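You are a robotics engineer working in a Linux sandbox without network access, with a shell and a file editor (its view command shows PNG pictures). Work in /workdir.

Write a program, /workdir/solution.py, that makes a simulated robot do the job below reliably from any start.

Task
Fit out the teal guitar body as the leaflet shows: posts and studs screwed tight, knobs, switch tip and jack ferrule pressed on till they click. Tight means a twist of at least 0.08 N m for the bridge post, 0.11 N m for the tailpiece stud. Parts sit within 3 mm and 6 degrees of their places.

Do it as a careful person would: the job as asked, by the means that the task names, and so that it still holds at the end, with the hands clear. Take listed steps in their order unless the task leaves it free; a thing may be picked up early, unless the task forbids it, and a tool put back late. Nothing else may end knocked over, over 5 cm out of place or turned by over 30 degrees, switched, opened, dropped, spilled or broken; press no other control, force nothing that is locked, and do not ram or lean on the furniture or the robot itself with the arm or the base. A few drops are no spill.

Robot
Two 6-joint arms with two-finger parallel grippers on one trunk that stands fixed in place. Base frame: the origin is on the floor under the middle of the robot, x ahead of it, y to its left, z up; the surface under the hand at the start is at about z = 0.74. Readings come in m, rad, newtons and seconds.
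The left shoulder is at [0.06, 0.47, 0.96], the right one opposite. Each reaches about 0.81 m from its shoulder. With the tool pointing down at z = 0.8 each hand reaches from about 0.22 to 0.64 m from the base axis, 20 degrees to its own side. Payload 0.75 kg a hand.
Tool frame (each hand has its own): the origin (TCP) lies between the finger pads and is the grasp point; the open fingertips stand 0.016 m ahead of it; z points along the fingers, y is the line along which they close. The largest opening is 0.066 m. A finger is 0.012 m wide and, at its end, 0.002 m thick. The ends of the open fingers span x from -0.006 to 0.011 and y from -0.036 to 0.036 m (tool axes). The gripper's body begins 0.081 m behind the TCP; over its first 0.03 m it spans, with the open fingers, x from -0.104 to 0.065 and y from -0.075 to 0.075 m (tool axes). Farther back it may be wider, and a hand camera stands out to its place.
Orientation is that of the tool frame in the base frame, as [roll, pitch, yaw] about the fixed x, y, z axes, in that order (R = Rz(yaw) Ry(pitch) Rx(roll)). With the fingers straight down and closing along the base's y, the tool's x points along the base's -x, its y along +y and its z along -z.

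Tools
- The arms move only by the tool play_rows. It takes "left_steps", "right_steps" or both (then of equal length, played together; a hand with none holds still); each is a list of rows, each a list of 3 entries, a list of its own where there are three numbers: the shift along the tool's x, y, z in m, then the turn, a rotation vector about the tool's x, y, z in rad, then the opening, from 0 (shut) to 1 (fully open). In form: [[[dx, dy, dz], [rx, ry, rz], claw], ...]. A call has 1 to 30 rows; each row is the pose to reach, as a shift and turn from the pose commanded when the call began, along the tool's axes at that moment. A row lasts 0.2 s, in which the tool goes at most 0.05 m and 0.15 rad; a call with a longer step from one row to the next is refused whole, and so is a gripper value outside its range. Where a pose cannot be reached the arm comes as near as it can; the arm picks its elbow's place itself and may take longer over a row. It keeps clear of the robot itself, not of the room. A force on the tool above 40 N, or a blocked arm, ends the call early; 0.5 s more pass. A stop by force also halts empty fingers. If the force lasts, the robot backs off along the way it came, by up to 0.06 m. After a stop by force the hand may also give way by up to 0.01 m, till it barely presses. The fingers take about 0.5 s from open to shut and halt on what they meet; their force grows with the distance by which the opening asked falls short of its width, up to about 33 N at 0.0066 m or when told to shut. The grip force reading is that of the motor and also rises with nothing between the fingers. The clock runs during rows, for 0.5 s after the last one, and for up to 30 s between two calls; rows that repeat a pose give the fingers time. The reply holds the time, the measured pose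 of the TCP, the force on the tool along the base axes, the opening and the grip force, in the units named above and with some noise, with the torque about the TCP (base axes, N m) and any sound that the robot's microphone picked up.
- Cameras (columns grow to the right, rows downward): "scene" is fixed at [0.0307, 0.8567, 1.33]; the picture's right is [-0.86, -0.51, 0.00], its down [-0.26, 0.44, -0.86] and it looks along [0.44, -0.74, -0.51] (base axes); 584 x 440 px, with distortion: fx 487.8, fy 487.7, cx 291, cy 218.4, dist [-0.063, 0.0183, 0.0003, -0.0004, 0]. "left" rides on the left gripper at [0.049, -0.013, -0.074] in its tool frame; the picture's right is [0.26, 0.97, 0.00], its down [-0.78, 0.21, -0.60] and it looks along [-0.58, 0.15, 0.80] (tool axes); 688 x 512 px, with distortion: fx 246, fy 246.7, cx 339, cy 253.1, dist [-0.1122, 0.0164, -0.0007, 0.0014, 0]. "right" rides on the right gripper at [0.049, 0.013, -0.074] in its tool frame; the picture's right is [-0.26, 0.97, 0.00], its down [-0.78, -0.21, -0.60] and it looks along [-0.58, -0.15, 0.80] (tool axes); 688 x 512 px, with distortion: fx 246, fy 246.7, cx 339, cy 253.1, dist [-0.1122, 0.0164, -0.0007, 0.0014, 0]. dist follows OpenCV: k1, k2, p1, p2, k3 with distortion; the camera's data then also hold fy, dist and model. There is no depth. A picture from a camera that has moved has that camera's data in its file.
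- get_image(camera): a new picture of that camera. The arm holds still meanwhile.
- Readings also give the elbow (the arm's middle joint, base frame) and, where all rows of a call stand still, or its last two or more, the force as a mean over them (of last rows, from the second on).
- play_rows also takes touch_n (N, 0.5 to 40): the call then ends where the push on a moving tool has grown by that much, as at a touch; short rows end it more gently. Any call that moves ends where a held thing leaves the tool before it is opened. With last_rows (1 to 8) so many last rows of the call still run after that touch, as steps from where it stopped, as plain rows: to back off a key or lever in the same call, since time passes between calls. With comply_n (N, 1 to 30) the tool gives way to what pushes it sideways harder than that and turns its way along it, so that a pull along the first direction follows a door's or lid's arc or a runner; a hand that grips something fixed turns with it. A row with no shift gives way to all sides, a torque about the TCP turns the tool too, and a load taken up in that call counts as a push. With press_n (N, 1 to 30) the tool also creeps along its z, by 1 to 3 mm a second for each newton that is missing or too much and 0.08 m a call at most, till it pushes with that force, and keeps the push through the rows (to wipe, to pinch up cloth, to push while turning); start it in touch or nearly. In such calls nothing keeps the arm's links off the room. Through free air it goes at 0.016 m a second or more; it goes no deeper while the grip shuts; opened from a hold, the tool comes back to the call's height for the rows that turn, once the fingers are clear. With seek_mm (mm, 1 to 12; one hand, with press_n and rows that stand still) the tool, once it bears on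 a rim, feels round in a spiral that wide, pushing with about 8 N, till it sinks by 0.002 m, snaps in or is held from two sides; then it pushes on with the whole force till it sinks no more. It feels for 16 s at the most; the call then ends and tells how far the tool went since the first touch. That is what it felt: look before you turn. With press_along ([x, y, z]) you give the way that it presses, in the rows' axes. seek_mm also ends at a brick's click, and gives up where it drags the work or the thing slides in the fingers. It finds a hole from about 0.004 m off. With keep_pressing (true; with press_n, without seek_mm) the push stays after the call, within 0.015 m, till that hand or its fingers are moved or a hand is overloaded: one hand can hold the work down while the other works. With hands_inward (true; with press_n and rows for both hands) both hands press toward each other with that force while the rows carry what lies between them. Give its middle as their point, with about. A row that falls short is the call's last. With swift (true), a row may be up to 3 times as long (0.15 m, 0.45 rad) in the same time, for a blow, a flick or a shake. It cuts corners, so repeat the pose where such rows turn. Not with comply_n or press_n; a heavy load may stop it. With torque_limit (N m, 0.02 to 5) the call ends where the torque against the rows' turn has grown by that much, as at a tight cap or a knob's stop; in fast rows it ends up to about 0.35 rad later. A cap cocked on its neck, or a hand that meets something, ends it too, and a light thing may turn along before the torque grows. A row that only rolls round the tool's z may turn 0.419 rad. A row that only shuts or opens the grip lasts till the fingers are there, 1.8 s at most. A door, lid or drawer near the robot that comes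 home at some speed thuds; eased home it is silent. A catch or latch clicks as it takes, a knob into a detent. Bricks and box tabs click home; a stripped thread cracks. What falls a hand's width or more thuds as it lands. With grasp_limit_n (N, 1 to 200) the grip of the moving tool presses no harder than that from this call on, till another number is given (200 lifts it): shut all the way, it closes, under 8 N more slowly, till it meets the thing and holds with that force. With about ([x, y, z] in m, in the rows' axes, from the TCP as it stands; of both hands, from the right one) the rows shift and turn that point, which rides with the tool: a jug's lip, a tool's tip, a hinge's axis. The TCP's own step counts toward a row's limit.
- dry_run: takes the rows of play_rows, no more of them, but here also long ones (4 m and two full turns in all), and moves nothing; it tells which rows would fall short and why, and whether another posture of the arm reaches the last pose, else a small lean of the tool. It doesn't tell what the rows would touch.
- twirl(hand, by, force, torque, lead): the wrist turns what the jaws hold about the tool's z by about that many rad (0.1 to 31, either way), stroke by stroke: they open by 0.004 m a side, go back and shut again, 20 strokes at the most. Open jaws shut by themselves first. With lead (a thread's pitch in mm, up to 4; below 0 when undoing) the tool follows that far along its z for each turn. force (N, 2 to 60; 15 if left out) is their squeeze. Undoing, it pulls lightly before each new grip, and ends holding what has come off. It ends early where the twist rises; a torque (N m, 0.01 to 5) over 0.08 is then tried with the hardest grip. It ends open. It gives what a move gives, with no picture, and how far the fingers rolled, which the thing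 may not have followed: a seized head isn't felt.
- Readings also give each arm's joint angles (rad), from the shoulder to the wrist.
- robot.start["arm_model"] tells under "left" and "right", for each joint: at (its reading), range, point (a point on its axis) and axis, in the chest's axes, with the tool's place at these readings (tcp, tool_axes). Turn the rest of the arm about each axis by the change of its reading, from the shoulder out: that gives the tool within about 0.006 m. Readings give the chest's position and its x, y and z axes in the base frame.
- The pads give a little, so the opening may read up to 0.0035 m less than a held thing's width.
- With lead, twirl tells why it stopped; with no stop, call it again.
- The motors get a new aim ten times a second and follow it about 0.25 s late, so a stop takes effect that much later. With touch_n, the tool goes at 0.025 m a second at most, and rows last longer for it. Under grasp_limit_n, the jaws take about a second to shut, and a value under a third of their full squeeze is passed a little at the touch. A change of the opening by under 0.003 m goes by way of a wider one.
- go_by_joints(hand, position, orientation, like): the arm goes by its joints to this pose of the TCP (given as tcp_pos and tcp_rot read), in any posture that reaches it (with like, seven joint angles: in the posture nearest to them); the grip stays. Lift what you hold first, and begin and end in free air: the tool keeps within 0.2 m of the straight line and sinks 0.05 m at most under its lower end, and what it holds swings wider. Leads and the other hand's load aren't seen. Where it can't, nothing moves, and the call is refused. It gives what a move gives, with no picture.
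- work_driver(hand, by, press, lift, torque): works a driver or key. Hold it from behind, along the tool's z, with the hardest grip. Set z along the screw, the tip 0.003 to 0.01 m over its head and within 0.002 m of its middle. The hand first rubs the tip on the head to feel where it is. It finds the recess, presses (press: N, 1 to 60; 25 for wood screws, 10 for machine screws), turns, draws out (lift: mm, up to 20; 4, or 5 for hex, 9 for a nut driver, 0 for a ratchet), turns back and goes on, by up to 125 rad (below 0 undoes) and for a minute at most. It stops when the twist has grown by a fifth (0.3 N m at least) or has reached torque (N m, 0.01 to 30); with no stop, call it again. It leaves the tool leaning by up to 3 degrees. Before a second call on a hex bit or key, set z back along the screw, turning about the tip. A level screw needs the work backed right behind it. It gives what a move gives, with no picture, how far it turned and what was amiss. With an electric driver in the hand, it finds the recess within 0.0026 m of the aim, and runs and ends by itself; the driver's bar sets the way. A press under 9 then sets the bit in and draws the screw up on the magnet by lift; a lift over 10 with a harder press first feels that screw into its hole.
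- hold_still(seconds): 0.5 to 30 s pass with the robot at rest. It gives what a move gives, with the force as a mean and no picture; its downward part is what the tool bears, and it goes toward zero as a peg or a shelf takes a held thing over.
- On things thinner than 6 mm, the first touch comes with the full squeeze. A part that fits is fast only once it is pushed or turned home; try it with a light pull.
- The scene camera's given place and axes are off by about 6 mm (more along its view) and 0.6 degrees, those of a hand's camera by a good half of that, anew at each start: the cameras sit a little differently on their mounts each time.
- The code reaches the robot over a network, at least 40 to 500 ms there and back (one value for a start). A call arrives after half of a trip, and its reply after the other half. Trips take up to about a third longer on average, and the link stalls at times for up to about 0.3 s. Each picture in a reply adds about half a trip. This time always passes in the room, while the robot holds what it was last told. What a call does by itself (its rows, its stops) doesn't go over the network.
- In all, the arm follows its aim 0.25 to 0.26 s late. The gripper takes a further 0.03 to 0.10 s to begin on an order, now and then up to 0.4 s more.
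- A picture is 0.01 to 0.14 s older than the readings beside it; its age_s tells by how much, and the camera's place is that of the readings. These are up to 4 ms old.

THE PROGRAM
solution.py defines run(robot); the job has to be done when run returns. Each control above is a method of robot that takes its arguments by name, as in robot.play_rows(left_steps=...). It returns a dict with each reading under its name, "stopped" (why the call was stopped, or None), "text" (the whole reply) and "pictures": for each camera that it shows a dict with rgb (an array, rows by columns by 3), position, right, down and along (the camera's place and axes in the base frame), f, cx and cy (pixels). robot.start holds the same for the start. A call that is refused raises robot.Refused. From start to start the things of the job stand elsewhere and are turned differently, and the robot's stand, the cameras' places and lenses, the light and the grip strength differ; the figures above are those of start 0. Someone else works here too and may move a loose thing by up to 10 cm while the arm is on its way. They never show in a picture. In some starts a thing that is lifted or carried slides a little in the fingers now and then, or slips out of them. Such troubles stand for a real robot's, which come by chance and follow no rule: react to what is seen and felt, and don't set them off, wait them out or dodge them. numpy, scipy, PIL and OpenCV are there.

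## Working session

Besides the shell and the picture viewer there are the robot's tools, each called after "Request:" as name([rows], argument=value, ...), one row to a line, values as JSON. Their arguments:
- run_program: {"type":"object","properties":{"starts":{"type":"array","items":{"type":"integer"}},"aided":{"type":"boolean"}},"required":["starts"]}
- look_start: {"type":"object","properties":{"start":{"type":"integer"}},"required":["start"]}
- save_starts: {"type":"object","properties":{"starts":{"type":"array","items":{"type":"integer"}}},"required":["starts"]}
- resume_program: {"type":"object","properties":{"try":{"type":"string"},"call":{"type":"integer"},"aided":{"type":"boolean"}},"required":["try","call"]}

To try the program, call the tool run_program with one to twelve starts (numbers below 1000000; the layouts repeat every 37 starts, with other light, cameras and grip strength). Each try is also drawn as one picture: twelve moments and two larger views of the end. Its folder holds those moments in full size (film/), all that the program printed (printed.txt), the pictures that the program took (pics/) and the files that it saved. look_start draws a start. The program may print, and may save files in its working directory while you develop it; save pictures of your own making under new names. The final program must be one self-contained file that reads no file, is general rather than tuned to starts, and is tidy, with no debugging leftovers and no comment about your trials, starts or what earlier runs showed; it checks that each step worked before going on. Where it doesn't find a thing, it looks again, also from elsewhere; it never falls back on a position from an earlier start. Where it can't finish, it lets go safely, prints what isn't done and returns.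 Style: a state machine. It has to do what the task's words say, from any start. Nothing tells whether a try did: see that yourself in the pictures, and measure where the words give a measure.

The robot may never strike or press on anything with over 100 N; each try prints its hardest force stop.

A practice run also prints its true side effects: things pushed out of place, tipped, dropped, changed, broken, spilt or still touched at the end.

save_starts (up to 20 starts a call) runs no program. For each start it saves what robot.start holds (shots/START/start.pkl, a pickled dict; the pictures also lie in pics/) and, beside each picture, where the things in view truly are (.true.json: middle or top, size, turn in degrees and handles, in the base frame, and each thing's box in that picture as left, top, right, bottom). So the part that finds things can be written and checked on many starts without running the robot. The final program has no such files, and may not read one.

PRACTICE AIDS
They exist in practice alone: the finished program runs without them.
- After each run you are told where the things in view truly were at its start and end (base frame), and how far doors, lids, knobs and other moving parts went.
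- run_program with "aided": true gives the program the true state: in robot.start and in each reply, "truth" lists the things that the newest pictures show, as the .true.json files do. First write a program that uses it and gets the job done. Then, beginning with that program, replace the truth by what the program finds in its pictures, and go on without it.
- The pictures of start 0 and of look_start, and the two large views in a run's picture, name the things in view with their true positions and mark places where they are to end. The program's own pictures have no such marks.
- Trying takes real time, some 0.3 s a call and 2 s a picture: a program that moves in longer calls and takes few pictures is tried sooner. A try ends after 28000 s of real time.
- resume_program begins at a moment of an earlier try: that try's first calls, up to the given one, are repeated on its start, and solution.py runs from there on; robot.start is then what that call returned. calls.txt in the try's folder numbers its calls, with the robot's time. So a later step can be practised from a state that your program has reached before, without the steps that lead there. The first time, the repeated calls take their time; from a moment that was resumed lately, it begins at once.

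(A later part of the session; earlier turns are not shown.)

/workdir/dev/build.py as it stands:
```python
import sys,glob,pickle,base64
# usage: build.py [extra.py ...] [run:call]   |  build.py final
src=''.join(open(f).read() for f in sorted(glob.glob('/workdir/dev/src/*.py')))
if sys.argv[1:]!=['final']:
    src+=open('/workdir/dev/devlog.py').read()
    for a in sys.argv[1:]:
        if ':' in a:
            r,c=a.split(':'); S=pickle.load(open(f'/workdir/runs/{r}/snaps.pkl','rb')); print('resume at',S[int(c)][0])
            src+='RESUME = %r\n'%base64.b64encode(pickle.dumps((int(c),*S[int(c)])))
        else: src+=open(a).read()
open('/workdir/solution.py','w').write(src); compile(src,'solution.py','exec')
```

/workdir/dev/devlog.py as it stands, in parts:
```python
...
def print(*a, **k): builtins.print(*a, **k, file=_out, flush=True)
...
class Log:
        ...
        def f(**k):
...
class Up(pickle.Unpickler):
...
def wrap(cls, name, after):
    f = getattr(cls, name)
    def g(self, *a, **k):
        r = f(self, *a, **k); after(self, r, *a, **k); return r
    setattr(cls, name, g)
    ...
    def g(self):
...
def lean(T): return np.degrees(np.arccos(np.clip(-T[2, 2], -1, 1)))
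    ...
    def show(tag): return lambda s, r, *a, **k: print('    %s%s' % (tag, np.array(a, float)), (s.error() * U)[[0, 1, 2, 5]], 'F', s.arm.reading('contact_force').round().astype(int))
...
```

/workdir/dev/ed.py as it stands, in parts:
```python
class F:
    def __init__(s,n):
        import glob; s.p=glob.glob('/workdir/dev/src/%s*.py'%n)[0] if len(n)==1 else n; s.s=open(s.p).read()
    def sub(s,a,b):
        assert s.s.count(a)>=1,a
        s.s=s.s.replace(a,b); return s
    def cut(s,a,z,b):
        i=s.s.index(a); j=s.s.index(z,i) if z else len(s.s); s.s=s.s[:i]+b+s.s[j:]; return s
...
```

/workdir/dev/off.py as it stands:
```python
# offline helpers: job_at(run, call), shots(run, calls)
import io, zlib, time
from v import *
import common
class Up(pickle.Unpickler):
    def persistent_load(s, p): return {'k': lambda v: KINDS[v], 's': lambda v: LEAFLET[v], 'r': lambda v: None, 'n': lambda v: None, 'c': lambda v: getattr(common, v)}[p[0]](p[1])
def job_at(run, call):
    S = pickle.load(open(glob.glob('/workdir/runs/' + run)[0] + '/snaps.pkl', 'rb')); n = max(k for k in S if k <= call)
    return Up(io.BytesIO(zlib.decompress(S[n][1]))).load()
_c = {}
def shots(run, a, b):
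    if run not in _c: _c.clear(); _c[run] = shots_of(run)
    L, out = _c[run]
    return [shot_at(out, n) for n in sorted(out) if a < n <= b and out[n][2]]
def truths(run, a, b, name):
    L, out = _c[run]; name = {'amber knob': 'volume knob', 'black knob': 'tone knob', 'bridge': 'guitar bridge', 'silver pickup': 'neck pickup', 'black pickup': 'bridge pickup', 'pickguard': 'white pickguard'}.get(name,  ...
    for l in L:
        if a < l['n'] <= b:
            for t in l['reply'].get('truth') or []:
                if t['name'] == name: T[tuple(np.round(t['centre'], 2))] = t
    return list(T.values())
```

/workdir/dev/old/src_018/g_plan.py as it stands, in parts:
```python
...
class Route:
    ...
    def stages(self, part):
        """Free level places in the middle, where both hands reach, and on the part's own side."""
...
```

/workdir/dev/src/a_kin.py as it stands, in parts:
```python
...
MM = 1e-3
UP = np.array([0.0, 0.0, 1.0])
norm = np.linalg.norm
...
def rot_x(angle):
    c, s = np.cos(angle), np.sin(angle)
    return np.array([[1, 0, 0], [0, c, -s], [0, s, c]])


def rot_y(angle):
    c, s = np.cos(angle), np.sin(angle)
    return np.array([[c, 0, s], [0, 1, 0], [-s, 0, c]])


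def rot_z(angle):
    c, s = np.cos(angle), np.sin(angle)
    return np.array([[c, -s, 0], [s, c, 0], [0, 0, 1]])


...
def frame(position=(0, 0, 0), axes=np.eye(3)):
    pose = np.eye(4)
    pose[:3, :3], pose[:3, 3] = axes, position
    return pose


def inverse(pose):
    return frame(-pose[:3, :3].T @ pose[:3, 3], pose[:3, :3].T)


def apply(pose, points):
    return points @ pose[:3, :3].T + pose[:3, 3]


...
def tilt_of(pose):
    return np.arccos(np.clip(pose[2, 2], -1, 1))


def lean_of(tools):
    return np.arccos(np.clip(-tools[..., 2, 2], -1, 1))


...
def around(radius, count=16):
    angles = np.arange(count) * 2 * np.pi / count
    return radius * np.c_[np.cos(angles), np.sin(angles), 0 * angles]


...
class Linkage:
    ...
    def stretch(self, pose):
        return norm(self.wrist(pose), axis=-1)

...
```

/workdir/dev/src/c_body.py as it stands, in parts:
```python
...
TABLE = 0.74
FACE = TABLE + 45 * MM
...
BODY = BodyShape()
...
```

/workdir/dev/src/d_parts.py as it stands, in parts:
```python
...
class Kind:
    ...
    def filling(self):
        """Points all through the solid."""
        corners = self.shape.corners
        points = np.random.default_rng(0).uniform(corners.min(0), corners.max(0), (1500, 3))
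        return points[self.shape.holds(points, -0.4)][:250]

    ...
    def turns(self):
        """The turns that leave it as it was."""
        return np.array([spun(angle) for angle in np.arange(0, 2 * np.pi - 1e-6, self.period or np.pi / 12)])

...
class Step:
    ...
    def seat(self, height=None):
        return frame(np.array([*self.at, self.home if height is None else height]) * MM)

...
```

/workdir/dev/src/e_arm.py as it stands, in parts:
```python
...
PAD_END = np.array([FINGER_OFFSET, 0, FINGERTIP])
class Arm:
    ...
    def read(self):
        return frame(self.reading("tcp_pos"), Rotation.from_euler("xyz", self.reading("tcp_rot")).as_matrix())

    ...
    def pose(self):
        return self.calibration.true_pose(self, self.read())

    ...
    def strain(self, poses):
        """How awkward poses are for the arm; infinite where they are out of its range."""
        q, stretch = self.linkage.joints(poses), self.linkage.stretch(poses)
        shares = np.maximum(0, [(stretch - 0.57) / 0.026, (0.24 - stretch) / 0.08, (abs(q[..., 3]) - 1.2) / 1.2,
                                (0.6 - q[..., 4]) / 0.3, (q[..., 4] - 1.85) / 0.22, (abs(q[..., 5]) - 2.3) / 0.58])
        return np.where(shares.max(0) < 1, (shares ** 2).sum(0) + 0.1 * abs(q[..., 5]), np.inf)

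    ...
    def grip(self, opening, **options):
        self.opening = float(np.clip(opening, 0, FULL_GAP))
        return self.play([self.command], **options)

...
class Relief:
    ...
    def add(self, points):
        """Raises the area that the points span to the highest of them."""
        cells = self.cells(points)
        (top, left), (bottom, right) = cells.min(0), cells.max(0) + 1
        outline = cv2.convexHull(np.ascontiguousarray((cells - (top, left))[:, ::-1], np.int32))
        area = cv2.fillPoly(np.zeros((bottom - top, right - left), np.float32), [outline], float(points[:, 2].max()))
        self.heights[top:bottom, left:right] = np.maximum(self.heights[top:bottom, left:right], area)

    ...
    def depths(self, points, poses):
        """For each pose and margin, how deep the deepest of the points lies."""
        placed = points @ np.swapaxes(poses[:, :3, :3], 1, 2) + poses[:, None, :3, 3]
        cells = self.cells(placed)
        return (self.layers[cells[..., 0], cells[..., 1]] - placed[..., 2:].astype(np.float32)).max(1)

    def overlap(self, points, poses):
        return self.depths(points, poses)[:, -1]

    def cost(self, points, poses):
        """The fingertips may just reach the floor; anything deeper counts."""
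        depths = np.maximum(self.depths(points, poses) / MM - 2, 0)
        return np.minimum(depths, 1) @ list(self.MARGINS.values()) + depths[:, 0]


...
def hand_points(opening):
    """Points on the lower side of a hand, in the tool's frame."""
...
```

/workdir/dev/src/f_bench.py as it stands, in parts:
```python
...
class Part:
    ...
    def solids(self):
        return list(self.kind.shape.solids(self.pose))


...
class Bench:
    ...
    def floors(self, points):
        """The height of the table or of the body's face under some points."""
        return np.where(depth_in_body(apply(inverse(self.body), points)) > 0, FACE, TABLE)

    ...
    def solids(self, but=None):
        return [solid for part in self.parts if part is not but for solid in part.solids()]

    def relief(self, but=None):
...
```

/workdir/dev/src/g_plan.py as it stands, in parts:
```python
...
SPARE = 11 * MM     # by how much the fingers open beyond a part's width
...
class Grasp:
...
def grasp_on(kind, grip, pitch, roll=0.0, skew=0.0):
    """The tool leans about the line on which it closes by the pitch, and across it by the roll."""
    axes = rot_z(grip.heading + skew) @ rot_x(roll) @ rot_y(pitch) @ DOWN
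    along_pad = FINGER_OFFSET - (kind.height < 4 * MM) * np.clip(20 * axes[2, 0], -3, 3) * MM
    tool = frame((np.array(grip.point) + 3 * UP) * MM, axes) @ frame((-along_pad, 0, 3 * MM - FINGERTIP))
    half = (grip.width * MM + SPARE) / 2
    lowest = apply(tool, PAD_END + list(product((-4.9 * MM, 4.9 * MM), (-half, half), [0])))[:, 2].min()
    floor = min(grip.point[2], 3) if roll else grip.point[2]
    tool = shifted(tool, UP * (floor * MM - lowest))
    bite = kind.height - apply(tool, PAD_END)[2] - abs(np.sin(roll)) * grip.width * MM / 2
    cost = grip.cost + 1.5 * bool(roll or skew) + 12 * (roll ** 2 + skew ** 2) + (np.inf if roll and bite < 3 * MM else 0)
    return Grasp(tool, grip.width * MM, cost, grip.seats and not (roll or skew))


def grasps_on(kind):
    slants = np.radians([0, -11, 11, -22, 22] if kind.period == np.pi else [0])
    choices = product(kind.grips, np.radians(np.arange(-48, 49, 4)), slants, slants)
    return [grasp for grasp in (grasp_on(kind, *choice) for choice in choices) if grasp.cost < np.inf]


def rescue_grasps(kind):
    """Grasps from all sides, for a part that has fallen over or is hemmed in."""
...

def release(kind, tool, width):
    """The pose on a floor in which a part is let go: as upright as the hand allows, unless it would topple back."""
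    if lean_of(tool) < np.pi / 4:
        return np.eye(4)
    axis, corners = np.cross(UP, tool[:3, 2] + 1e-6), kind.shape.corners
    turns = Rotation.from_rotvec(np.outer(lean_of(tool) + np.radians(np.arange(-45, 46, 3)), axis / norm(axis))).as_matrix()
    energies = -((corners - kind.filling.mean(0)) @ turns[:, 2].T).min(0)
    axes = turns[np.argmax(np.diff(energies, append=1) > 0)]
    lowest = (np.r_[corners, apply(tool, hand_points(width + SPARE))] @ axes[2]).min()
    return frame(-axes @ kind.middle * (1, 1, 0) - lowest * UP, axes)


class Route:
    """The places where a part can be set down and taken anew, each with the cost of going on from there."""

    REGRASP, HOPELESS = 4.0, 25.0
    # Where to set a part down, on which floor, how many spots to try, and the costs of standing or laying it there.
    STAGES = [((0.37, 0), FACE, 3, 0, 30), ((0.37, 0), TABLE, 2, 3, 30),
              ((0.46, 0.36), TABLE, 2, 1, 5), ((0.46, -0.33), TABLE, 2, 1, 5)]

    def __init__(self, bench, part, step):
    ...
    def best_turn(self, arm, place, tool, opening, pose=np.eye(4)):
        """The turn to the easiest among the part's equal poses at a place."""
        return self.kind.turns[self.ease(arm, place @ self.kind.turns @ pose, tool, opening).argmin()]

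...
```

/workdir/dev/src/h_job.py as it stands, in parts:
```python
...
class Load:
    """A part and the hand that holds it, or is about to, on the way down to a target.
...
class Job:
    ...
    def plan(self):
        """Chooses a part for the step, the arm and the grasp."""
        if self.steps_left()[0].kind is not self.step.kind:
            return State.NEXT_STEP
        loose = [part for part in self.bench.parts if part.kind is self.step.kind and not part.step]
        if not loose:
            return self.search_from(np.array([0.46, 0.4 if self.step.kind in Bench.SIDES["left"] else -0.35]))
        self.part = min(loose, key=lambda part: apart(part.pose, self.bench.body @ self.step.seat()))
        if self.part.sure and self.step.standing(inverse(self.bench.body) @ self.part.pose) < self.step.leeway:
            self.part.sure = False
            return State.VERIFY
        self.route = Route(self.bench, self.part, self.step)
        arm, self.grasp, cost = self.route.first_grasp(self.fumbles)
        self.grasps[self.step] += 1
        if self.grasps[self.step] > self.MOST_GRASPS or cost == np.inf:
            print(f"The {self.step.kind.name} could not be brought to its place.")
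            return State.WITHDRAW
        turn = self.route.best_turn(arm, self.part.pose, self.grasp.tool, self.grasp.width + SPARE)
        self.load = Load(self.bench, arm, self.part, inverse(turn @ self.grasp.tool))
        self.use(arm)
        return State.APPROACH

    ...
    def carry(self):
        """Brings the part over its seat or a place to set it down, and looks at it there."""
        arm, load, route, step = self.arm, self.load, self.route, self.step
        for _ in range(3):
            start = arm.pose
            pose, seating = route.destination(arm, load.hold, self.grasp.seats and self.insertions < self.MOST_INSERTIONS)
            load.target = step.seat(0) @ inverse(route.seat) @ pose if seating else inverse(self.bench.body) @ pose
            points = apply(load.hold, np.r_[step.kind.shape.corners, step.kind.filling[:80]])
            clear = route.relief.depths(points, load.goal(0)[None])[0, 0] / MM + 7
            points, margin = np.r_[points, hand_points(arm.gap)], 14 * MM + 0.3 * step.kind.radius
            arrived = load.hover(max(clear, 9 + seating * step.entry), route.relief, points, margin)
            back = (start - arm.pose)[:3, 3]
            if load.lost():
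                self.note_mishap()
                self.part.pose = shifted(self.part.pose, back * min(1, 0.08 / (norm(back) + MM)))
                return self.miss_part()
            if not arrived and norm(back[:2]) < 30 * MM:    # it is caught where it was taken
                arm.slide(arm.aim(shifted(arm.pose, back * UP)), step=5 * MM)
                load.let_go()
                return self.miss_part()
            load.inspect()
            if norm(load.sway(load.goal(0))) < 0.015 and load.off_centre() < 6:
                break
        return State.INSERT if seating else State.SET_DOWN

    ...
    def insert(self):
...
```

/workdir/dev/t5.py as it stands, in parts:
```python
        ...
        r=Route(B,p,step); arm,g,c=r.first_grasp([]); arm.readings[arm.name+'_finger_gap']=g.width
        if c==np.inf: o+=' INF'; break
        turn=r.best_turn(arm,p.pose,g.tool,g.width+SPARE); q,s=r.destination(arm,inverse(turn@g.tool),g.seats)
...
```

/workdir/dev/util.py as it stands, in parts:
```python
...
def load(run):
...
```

```bash
cd /workdir/dev; cat ed.py; cat > /tmp/e1.py <<'EOF'
import sys; sys.path.insert(0,'/workdir/dev')
from ed import *
s=open('/workdir/dev/src/g_plan.py').read()
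i=s.index('class Route:')
s=s[:i]+'''HEADINGS = np.radians(np.arange(0, 360, 15))


@dataclass
class Place:
    """A pose of a part, the cost of setting it down there, and for each heading the further cost if it topples."""
    pose: np.ndarray
    cost: float = 0.0
    toppling: tuple = (0,) * len(HEADINGS)


class Route:
    """The places where a part can be set down and taken anew, each with the cost of going on from there."""

    REGRASP, HOPELESS = 4.0, 25.0
    # Where to set a part down, on which floor, how many spots to try, and the costs of standing or laying it there.
    STAGES = [((0.37, 0), FACE, 3, 0, 30), ((0.37, 0), TABLE, 2, 3, 30),
              ((0.46, 0.36), TABLE, 2, 1, 5), ((0.46, -0.33), TABLE, 2, 1, 5)]

    def __init__(self, bench, part, step):
        self.bench, self.kind, self.relief = bench, part.kind, bench.relief(but=part)
        self.start, self.seat = Place(part.pose), Place(bench.body @ step.seat())
        self.stages, self.grasps = list(self.find_stages(part)), grasps_on(part.kind)
        seating = [grasp for grasp in self.grasps if grasp.seats]
        at_seat = self.costs(self.seat, seating)
        at_stages = np.array([self.costs(stage, seating) for stage in self.stages])
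        retaking = at_stages + [grasp.cost for grasp in seating] + self.REGRASP
        self.onward = np.full(len(self.stages), np.inf)
        for _ in range(3):
            remainder = np.minimum(at_seat, (at_stages + self.onward[:, None, None]).min(0))
            self.onward = (retaking + remainder).min((1, 2)) + [stage.cost for stage in self.stages]
        if tilt_of(part.pose) > 0.1 or self.costs(self.start, self.grasps).min() > self.HOPELESS:
            self.grasps += rescue_grasps(part.kind)

    def find_stages(self, part):
        """Free level places: in the middle, where both hands reach, and roomy ones at the sides."""
        body, kind = self.bench.body, self.kind
        spots = np.array(list(product(body[0, 3] + np.arange(-0.17, 0.1, 0.008), np.arange(-0.46, 0.46, 0.008), [0])))
        spots[:, 2] = self.bench.floors(spots)
        rough = self.bench.relief(but=part)
        for hollow in BODY.hollows:
            rough.add(apply(body, hollow) + 2 * MM * UP)
        footprint = np.r_[kind.filling[:60], np.concatenate(list(kind.shape.solids(np.eye(4))))] * (1, 1, 0)
        yaws = np.arange(0, kind.period or 0.1, np.pi / 6)
        for yaw, (anchor, floor, count, standing, laying) in product(yaws, self.STAGES):
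            poses = np.array([frame(spot, rot_z(yaw)) for spot in spots[spots[:, 2] == floor]])
            poses = poses[rough.depths(footprint, poses)[:, 2] < 0.7 * MM]
            crowding = sum(rough.overlap(around(kind.radius + room, 24), poses) > MM for room in (0, 0.012, 0.024))
            distances = norm((poses[:, :2, 3] - anchor) * (0.6, 1), axis=1)
            near = poses[np.argsort(distances + 0.1 * abs(anchor[1]) * crowding)]
            for _ in range(count if kind.period else 2 * count):
                yield from (Place(pose, standing, laying + self.righting(pose)) for pose in near[:1])
                near = near[norm(near[:, :2, 3] - near[:1, :2, 3], axis=1) > 30 * MM]

    def righting(self, pose):
        """For each heading, the cost of getting at the top end of a part that has toppled about that way."""
        tool = frame(8 * MM * UP, rot_y(np.pi / 4) @ rot_x(np.pi)) @ frame(-PAD_END)
        tools = np.array([frame(pose[:3, 3], rot_z(heading)) for heading in HEADINGS]) @ tool
        costs = np.min([arm.strain(tools) for arm in self.bench.arms], 0) + self.relief.cost(hand_points(0.03), tools)
        return gaussian_filter1d(np.minimum(costs, self.HOPELESS), 1.5, mode="wrap")

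    def ease(self, arm, place, poses, tools, opening):
        """The cost of holding the part at each of an array of poses in the frame of a place."""
        poses = place.pose @ poses
        tools, headings = poses @ tools, np.arctan2(poses[..., 1, 2], poses[..., 0, 2])
        costs = arm.strain(tools) + 6 * lean_of(tools) ** 2 + 40 * tools[..., 2, 1] ** 2 * (not self.kind.period)
        costs += np.interp(headings, HEADINGS, place.toppling, period=2 * np.pi) * (poses[..., 2, 2] < np.cos(0.15))
        fine = (costs < np.inf) & (lean_of(tools) < 0.95)
        if fine.any():
            costs[fine] += self.relief.cost(hand_points(opening), tools[fine])
        return np.where(fine, costs, np.inf)

    def costs(self, place, grasps, releases=None):
        """For each arm and grasp, the cost of holding the part at a place, or in its pose of release there."""
        poses = self.kind.turns[:, None] @ np.array(releases or [np.eye(4)] * len(grasps))
        tools, widths = np.array([grasp.tool for grasp in grasps]), np.array([grasp.width for grasp in grasps])
        costs = np.zeros((2, len(grasps)))
        for (n, arm), width in product(enumerate(self.bench.arms), set(widths)):
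            these = widths == width
            costs[n, these] = self.ease(arm, place, poses[:, these], tools[these], width + SPARE).min(0)
        return costs

    def ways_on(self, grasps):
        """For the seat and each stage, for each arm and each grasp, the cost of the whole way by that place."""
        releases = [release(self.kind, grasp) for grasp in grasps]
        tilts = np.array([tilt_of(pose) for pose in releases])
        return np.array([self.costs(self.seat, grasps) + [0 if grasp.seats else np.inf for grasp in grasps]]
                        + [self.costs(stage, grasps, releases) + onward + 12 * tilts
                           for stage, onward in zip(self.stages, self.onward)])

    def easiest(self, arm, place, grasp, pose=np.eye(4)):
        """The easiest to hold among the part's equal poses in the frame of a place."""
        poses = self.kind.turns @ pose
        return poses[self.ease(arm, place, poses, grasp.tool, grasp.width + SPARE).argmin()]

    def first_grasp(self, fumbles):
        """The arm and the grasp to begin with, unlike the tool poses that have failed, and the cost of the way."""
        taking = self.costs(self.start, self.grasps) + [grasp.cost for grasp in self.grasps]
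        tools = self.start.pose @ self.kind.turns[:, None] @ np.array([grasp.tool for grasp in self.grasps])
        for fumble in fumbles:
            taking += 8 * np.maximum(0, 1 - norm((tools - fumble) * (2, 2, 2, 70), axis=(2, 3))).max(0)
        order = np.argsort(taking.min(0))
        handy = [n for rank, n in enumerate(order) if rank < 120 or self.grasps[n].seats]
        costs = taking[:, handy] + self.ways_on([self.grasps[n] for n in handy]).min(0)
        side, best = np.unravel_index(costs.argmin(), costs.shape)
        arm, grasp = self.bench.arms[side], self.grasps[handy[best]]
        return arm, replace(grasp, tool=self.easiest(arm, self.start, grasp) @ grasp.tool), costs.min()

    def destination(self, arm, hold, seats):
        """The best place to which to bring the part as it is held, and its pose in the frame of that place."""
        grasp = Grasp(inverse(hold), arm.gap, 0, seats)
        best = self.ways_on([grasp])[:, self.bench.arms.index(arm), 0]
        if seats and best[0] <= best.min() + 1:
            return self.seat, self.easiest(arm, self.seat, grasp)
        stage = self.stages[best[1:].argmin()]
        return stage, self.easiest(arm, stage, grasp, release(self.kind, grasp))


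'''
open('/workdir/dev/src/g_plan.py','w').write(s)
with F('g') as f:
    f.sub('''def release(kind, tool, width):
    """The pose on a floor in which a part is let go: as upright as the hand allows, unless it would topple back."""
''','''def release(kind, grasp):
    """The pose on a floor in which a part is let go: as upright as the hand allows, unless it would topple back."""
    tool, width = grasp.tool, grasp.width
''')
    f.sub('''    return Grasp(tool, grip.width * MM, cost, grip.seats and not (roll or skew))''',
'''    seats = grip.seats and not (roll or skew) and (abs(pitch) < 0.65 or bool(kind.waists))
    return Grasp(tool, grip.width * MM, cost, seats)''')
with F('h') as f:
    f.sub('''        turn = self.route.best_turn(arm, self.part.pose, self.grasp.tool, self.grasp.width + SPARE)
        self.load = Load(self.bench, arm, self.part, inverse(turn @ self.grasp.tool))
''','''        self.load = Load(self.bench, arm, self.part, inverse(self.grasp.tool))
''')
    f.sub('''            pose, seating = route.destination(arm, load.hold, self.grasp.seats and self.insertions < self.MOST_INSERTIONS)
            load.target = step.seat(0) @ inverse(route.seat) @ pose if seating else inverse(self.bench.body) @ pose
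''','''            place, pose = route.destination(arm, load.hold, self.grasp.seats and self.insertions < self.MOST_INSERTIONS)
            seating = place is route.seat
            load.target = (step.seat(0) if seating else inverse(self.bench.body) @ place.pose) @ pose
''')
EOF
python3 /tmp/e1.py; grep -n "best_turn\|destination\|first_grasp\|route\." devlog.py t5.py s.py; cat devlog.py
```

```text
class F:
    def __init__(s,n):
        import glob; s.p=glob.glob('/workdir/dev/src/%s*.py'%n)[0] if len(n)==1 else n; s.s=open(s.p).read()
    def sub(s,a,b):
        assert s.s.count(a)>=1,a
        s.s=s.s.replace(a,b); return s
    def cut(s,a,z,b):
        i=s.s.index(a); j=s.s.index(z,i) if z else len(s.s); s.s=s.s[:i]+b+s.s[j:]; return s
    def __enter__(s): return s
    def __exit__(s,t,*a):
        if t is None: open(s.p,'w').write(s.s)
devlog.py:80:    wrap(Route, 'first_grasp', lambda s, r, fu: print('   plan', r[0].name, 'cost %.1f gcost %.1f lean %.0f seats %d' % (r[2], r[1].cost, lean(r[1].tool), r[1].seats), apply(r[1].tool, PAD_END) / MM, 'places', len(s.stages), 'width %.0f' % (r[1].width / MM)))
devlog.py:81:    wrap(Route, 'destination', lambda s, r, arm, hold, seats: print('   dest', int(r[1]), r[0][:3, 3] / MM, 'tilt %.0f lean %.0f cost %.1f stretch %.3f' % (np.degrees(tilt_of(r[0])), lean(r[0] @ inverse(hold)), s.ease(arm, (r[0] @ inverse(hold))[None], arm.gap + SPARE)[0], arm.linkage.stretch(r[0] @ inverse(hold)))))
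t5.py:21:        r=Route(B,p,step); arm,g,c=r.first_grasp([]); arm.readings[arm.name+'_finger_gap']=g.width
t5.py:23:        turn=r.best_turn(arm,p.pose,g.tool,g.width+SPARE); q,s=r.destination(arm,inverse(turn@g.tool),g.seats)


# ---- development hooks
import pickle, time, traceback, builtins, io, base64, zlib
np.set_printoptions(linewidth=200, suppress=True, precision=1)
_out = open('out.txt', 'w')
def print(*a, **k): builtins.print(*a, **k, file=_out, flush=True)
U = np.array([1e3] * 3 + [57.3] * 3)
KINDS = {k.name: k for ks in Bench.SIDES.values() for k in ks}
RESUME = None
class Log:
    def __init__(s, robot): s.r = robot; s.L = []; s.Refused = robot.Refused; s.start = robot.start; s.last = robot.start; s.tag = ''; s.npic = 0; s.n0 = 0; s.snaps = {}
    @property
    def n(s): return s.n0 + len(s.L)
    def __getattr__(s, n):
        def f(**k):
            t = time.time(); r = getattr(s.r, n)(**k)
            rr = dict(r, pictures={a: {c: d for c, d in b.items() if c != 'rgb'} for a, b in r.get('pictures', {}).items()})
            s.L.append(dict(name=n, n=s.n + 1, args=k, reply=rr, wall=time.time() - t, tag=s.tag, before={a: b for a, b in s.last.items() if a not in ('pictures', 'text', 'arm_model', 'truth')}, notes=[]))
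            if 'left_tcp_pos' in r: s.last = r
            else: s.npic += 1
            extra = [l for l in r['text'].split('\n') if not l.startswith(('left_', 'right_', 'chest', 'time', 'left joints allow', 'right joints allow', 'stops so far')) and l.strip() and n != 'get_image' and 'truth' not in l]
            if extra: print('   !#%d %s:' % (s.n, n), ' / '.join(extra)[:500].replace('; the commanded pose is now the measured one', ';M'))
            return r
        return f
    def note(s, **k):
        if s.L: s.L[-1]['notes'].append(k)
    def save(s): pickle.dump(s.L, open('log.pkl', 'wb')); pickle.dump(s.snaps, open('snaps.pkl', 'wb'))
class Pk(pickle.Pickler):
    def persistent_id(s, o):
        if isinstance(o, Kind): return ('k', o.name)
        if isinstance(o, Step): return ('s', ALL.index(o))
        if isinstance(o, Log): return ('r', 0)
        if isinstance(o, Route): return ('n', 0)
        if isinstance(o, type) and globals().get(o.__name__) is o and o.__module__ == Job.__module__: return ('c', o.__name__)
class Up(pickle.Unpickler):
    def persistent_load(s, p): return {'k': lambda v: KINDS[v], 's': lambda v: ALL[v], 'r': lambda v: LOG, 'n': lambda v: None, 'c': lambda v: globals()[v]}[p[0]](p[1])
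ALL = list(LEAFLET)
def snap(job):
    job.bench.readings.pop('pictures', None); job.bench.readings.pop('truth', None); b = io.BytesIO(); Pk(b).dump(job); return zlib.compress(b.getvalue())
def wrap(cls, name, after):
    f = getattr(cls, name)
    def g(self, *a, **k):
        r = f(self, *a, **k); after(self, r, *a, **k); return r
    setattr(cls, name, g)
def wrap_state(st):
    f = getattr(Job, st.name.lower())
    def g(self):
        global JOB
        JOB = self
        LOG.snaps.setdefault(LOG.n, (st.name, snap(self))); LOG.tag = st.name
        if st.name != 'NEXT_STEP': print(' %s #%d t%.0f' % (st.name, LOG.n, LOG.last['time']))
        r = f(self)
        if st.name == 'NEXT_STEP' and r.name in ('PLAN', 'REACH_SCREW'): print('STEP', ALL.index(self.step), self.step.kind.name, '#%d t%.0f' % (LOG.n, LOG.last['time'])); LOG.save()
        if st.name == 'SURVEY': print('  body', self.bench.calibration.state[:4] * U[:4])
        return r
    setattr(Job, st.name.lower(), g)
def lean(T): return np.degrees(np.arccos(np.clip(-T[2, 2], -1, 1)))
def hooks():
    global search_shape
    for st in State:
        if st.name != 'END': wrap_state(st)
    wrap(Bench, 'look', lambda s, r, arm, **k: LOG.note(camera=r.camera, T=arm.pose, gap=arm.gap, body=s.body, parts=[(p.kind.name, p.pose, bool(p.step)) for p in s.parts]))
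    _learn = Calibration.learn
    def learn(s, arm, read, seen, info):
        d = (s.body() @ inverse(seen) - s.true_pose(arm, read))[:3, 3] / MM; _learn(s, arm, read, seen, info); print('   cal#%d' % LOG.n, d)
    Calibration.learn = learn
    _ss = search_shape
    def search_shape(shots, shape, pose, *a, **k):
        f = _ss(shots, shape, pose, *a, **k); nm = [n for n, kk in KINDS.items() if kk.shape.corners is shape.corners]
        print('   fit#%d %.2f' % (LOG.n, f.support), twist_between(pose, f.pose) * U); LOG.note(kind=nm[0] if nm else None, pose=f.pose, guess=pose, support=f.support); return f
    wrap(Bench, 'gather', lambda s, r, shots, patch, kind: s.missing(kind) and print('   missing', kind.name))
    def weighed(s, r, shots, kind, guesses, ev):
        D = []
        for f in r:
            if all(norm(apply(f.pose, kind.middle) - apply(g.pose, kind.middle)) > .01 or f.pose[:3, 2] @ g.pose[:3, 2] < .9 for g in D): D.append(f)
        print('   weigh#%d' % LOG.n, ' '.join('e%.0f/%.2f(%d,%d,%d)t%d' % (f.evidence, f.support, *(apply(f.pose, kind.middle) / MM), np.degrees(tilt_of(f.pose))) for f in D[:3]), truth(JOB, r and apply(r[0].pose, kind.middle)[:2].tolist()))
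        if r: LOG.note(kind=kind.name, pose=r[0].pose, support=r[0].support)
    wrap(Bench, 'weigh', weighed)
    wrap(Route, 'first_grasp', lambda s, r, fu: print('   plan', r[0].name, 'cost %.1f gcost %.1f lean %.0f seats %d' % (r[2], r[1].cost, lean(r[1].tool), r[1].seats), apply(r[1].tool, PAD_END) / MM, 'places', len(s.stages), 'width %.0f' % (r[1].width / MM)))
    wrap(Route, 'destination', lambda s, r, arm, hold, seats: print('   dest', int(r[1]), r[0][:3, 3] / MM, 'tilt %.0f lean %.0f cost %.1f stretch %.3f' % (np.degrees(tilt_of(r[0])), lean(r[0] @ inverse(hold)), s.ease(arm, (r[0] @ inverse(hold))[None], arm.gap + SPARE)[0], arm.linkage.stretch(r[0] @ inverse(hold)))))
    def show(tag): return lambda s, r, *a, **k: print('    %s%s' % (tag, np.array(a, float)), (s.error() * U)[[0, 1, 2, 5]], 'F', s.arm.reading('contact_force').round().astype(int))
    wrap(Load, 'sink', show('sink')); wrap(Load, 'stir', show('stir'))
    wrap(Load, 'settle', lambda s, r, *a: print('    settled#%d' % LOG.n, r))
    _insp = Load.inspect
    def inspect(s):
        h = s.hold; r = _insp(s); print('   inspect', r, twist_between(h, s.hold) * U); return r
    Load.inspect = inspect
    wrap(Arm, 'roll', lambda s, r, a, *aa, **k: print('    roll#%d %.2f' % (LOG.n, a), not r, (JOB.load.error() * U)[:3], 'tip', -s.miss(JOB.load.goal(JOB.load.level), FINGERTIP * UP)[:3] / MM, 'lvl %.1f gap %.1f lag %.1f T %.2f' % (JOB.load.level, s.gap / MM, rot_vector((inverse(s.read()) @ s.command)[:3, :3])[2] * 1e3, s.reading('wrist_torque')[2]), 'Fz %d' % s.reading('contact_force')[2], truth(JOB)))
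    wrap(Arm, 'grip', lambda s, r, o, **k: o < MM and print('    gap %.1f' % (s.gap / MM), s.reading('grip_force')))
    wrap(Arm, 'travel', lambda s, r, goal, *a: print('    travel#%d' % LOG.n, s.miss(goal)[:3] / MM, 'gap %.1f' % (s.gap / MM)))
def run(robot):
    global LOG
    LOG = Log(robot); t = time.time(); hooks(); job = None
    try:
        if RESUME:
            LOG.n0, st, blob = pickle.loads(base64.b64decode(RESUME)); job = Up(io.BytesIO(zlib.decompress(blob))).load()
            job.bench.readings.update({k: v for k, v in robot.start.items() if k != 'pictures'}); resumed(job)
            if st not in ('NEXT_STEP', 'PLAN', 'SEARCH', 'SCRUTINISE', 'WITHDRAW'): job.route = Route(job.bench, job.part, job.step)
            job.run(State[st])
        else: job = Job(LOG); job.run()
    except Exception: print(traceback.format_exc()[-1500:]); builtins.print(traceback.format_exc()[-400:])
    finally:
        LOG.save(); m = 'calls %d pics %d sim %.0f wall %.0f cpu %.0f mem %d left %s' % (LOG.n, LOG.npic, LOG.last['time'], time.time() - t, time.process_time(), __import__('resource').getrusage(0).ru_maxrss // 1024, [ALL.index(s) for s in job.steps_left()] if job else '?'); print(m); builtins.print(m)
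def resumed(job): pass
TN = {'amber knob': 'volume knob', 'black knob': 'tone knob', 'bridge': 'guitar bridge', 'silver pickup': 'neck pickup', 'black pickup': 'bridge pickup', 'pickguard': 'white pickguard'}
def truth(job, c=None):
    c = c or (job.bench.body @ job.step.seat())[:2, 3]; n = job.step.kind.name
    T = [t for l in LOG.L[:-4:-1] for t in l['reply'].get('truth') or [] if t['name'] == TN.get(n, n) and norm(np.array(t['centre'][:2]) - c) < .025]
    return 'yaw %d tilt %d foot %d' % (T[0]['yaw'], T[0]['tilt'], T[0]['foot_top_z'][0] * 1e3 + .5) if T else ''
```

```bash
cd /workdir/dev; cat > /tmp/e2.py <<'EOF'
import sys; sys.path.insert(0,'/workdir/dev')
from ed import *
with F('/workdir/dev/devlog.py') as f:
    f.cut("    wrap(Route, 'destination'","    def show(tag)",'''    def dest(s, r, arm, hold, seats):
        P = r[0].pose @ r[1]; print('   dest', int(r[0] is s.seat), P[:3, 3] / MM, 'tilt %.0f lean %.0f cost %.1f stretch %.3f' % (np.degrees(tilt_of(P)), lean(P @ inverse(hold)), s.ease(arm, r[0], r[1][None], inverse(hold), arm.gap + SPARE)[0], arm.linkage.stretch(P @ inverse(hold))))
    wrap(Route, 'destination', dest)
''')
with F('/workdir/dev/t5.py') as f:
    f.sub("turn=r.best_turn(arm,p.pose,g.tool,g.width+SPARE); q,s=r.destination(arm,inverse(turn@g.tool),g.seats)","turn=np.eye(4); pl,q=r.destination(arm,inverse(g.tool),g.seats); s=pl is r.seat; q=pl.pose@q")
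EOF
python3 /tmp/e2.py; (python3 t5.py 2 3 3 3 3 3 3 0 0 11 11 13 13 > /tmp/a.txt 2>&1 &) ; python3 t5.py 3 3 3 3 3 2 2 5 5 6 8 10 14 14 2>&1 | tail -18; sleep 3; cat /tmp/a.txt
```

```text
tailpiece stud | t179 r c42 l43 w17>t91 l45 | t89 r c12 l41 w17>f3 l45 | t0 l c0 l0 w17>SEAT0 l0 2s
tailpiece stud | t89 r c34 l1 w17>t87 l0 | t89 r c11 l45 w17>f0 l44 | t0 l c0 l0 w17>SEAT0 l0 2s
tailpiece stud | t179 r c42 l44 w17>t91 l45 | t89 r c12 l41 w17>f3 l45 | t0 l c0 l0 w17>SEAT0 l0 2s
tailpiece stud | t90 r c34 l2 w17>t87 l0 | t89 r c11 l45 w17>f0 l44 | t0 l c0 l0 w17>SEAT0 l0 2s
tailpiece | t40 r c8 l29 w18>f0 l10 | t0 l c0 l0 w18>SEAT0 l0 2s
tailpiece | t179 r c43 l51 w18>f83 l45 | t0 r c4 l0 w18>f0 l0 | t0 l c0 l0 w18>SEAT0 l0 2s
bridge INF 3s
bridge | t136 r c46 l46 w13>t45 l45 | t45 r c9 l34 w14>f0 l10 | t0 l c0 l0 w14>SEAT0 l0 3s
black pickup | t90 r c32 l24 w25>t45 l45 | t0 r c2 l19 w38>SEAT0 l19 2s
pickup ring | t90 r c15 l46 w9>f0 l44 | t0 l c0 l7 w47>SEAT0 l7 3s
pickguard | t179 l c53 l3 w39>t179 l3 | t179 l c53 l4 w39>t179 l3 | t179 l c53 l4 w39>t179 l3 | t179 l c53 l4 w39>t179 l3 | t179 l c53 l4 w39>t179 l3 | t179 l c53 l4 w39>t179 l3 | t179 l c53 l4 w39>t179 l3 3s
black knob | t93 l c52 l42 w15>t45 l45 | t0 l c0 l0 w24>SEAT0 l0 1s
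black knob | t93 l c13 l45 w24>f3 l45 | t0 l c0 l0 w24>SEAT0 l0 1s
tailpiece stud | t89 r c34 l1 w17>t87 l0 | t89 r c11 l45 w17>f0 l44 | t0 l c0 l0 w17>SEAT0 l0 2s
tailpiece stud | t89 r c12 l41 w17>f3 l45 | t0 l c0 l0 w17>SEAT0 l0 2s
tailpiece stud | t89 r c12 l41 w17>f3 l45 | t0 l c0 l0 w17>SEAT0 l0 2s
tailpiece stud | t89 r c13 l41 w17>f3 l45 | t0 l c0 l0 w17>SEAT0 l0 2s
tailpiece stud | t90 r c34 l2 w17>t87 l0 | t89 r c11 l45 w17>f0 l44 | t0 l c0 l0 w17>SEAT0 l0 2s
tailpiece stud | t90 r c12 l42 w17>f3 l45 | t0 l c0 l0 w17>SEAT0 l0 1s
bridge post | t63 r c7 l29 w19>SEAT0 l36 1s
bridge post | t125 r c35 l32 w19>t63 l33 | t63 r c3 l27 w19>SEAT0 l36 1s
jack ferrule | t179 l c39 l43 w20>t91 l45 | t89 l c7 l41 w20>SEAT0 l48 1s
jack ferrule | t72 l c5 l36 w20>SEAT0 l36 1s
switch tip | t85 l c11 l37 w10>f3 l45 | t0 r c0 l7 w10>SEAT0 l7 1s
switch tip | t85 l c11 l37 w10>f3 l45 | t0 r c0 l7 w10>SEAT0 l7 1s
```

```bash
cd /workdir/dev; sed -i "s/if c==np.inf: o+=' INF'; break/if c==np.inf: o+=' INF '+str(p.pose[2,:3].round(2)); break/" t5.py; (python3 t5.py 5 5 5 5 5 5 5 5 5 > /tmp/a.txt 2>&1 &) ; python3 t5.py 6 5 5 5 2 2 2 2 2 2>&1 | tail -18; sleep 3; cat /tmp/a.txt
```

```text
bridge | t76 r c34 l30 w13>t45 l45 | t35 r c7 l24 w14>f0 l10 | t0 l c0 l0 w14>SEAT0 l0 3s
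bridge | t90 r c33 l27 w13>t45 l45 | t35 r c7 l24 w14>f0 l10 | t0 l c0 l0 w14>SEAT0 l0 3s
bridge | t90 r c33 l27 w13>t45 l45 | t35 r c7 l24 w14>f0 l10 | t0 l c0 l0 w14>SEAT0 l0 3s
tailpiece | t124 r c38 l43 w11>t45 l45 | t0 r c4 l0 w18>f0 l0 | t0 l c0 l0 w18>SEAT0 l0 1s
tailpiece | t179 r c54 l4 w18>t179 l3 | t179 r c54 l4 w18>t179 l3 | t179 r c54 l4 w18>t179 l3 | t179 r c54 l4 w18>t179 l3 | t179 r c54 l4 w18>t179 l3 | t179 r c54 l4 w18>t179 l3 | t179 r c54 l4 w18>t179 l3 2s
tailpiece | t140 r c44 l51 w11>t45 l45 | t0 r c5 l4 w18>f0 l4 | t0 l c0 l0 w18>SEAT0 l0 2s
tailpiece | t179 r c43 l51 w18>f83 l45 | t0 r c4 l0 w18>f0 l0 | t0 l c0 l0 w18>SEAT0 l0 2s
tailpiece | t85 r c33 l28 w11>t45 l45 | t0 r c4 l0 w18>f0 l0 | t0 l c0 l0 w18>SEAT0 l0 2s
bridge | t146 r c58 l52 w14>f91 l45 | t90 r c11 l46 w14>f0 l44 | t0 l c0 l0 w14>SEAT0 l0 3s
bridge | t90 r c33 l28 w13>t45 l45 | t35 r c7 l24 w14>f0 l10 | t0 l c0 l0 w14>SEAT0 l0 3s
bridge | t89 r c33 l27 w13>t45 l45 | t35 r c7 l24 w14>f0 l10 | t0 l c0 l0 w14>SEAT0 l0 3s
bridge | t89 r c33 l28 w13>t45 l45 | t35 r c7 l24 w14>f0 l10 | t0 l c0 l0 w14>SEAT0 l0 2s
bridge | t90 r c33 l27 w13>t45 l45 | t35 r c7 l24 w14>f0 l10 | t0 l c0 l0 w14>SEAT0 l0 3s
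bridge | t89 r c39 l8 w13>t45 l45 | t43 r c8 l32 w14>f0 l10 | t0 l c0 l0 w14>SEAT0 l0 3s
bridge | t79 r c33 l29 w13>t45 l45 | t35 r c7 l24 w14>f0 l10 | t0 l c0 l0 w14>SEAT0 l0 2s
```

```bash
cd /workdir/dev; python3 build.py; cp -r src old/src_022; df -h /workdir | tail -1; du -sh /workdir/runs; free -m
```

```text
/dev/vda        252G  4.1G   78G   5% /
2.3G	/workdir/runs
               total        used        free      shared  buff/cache   available
Mem:            3984         313        3301          13         608        3671
Swap:              0           0           0
```

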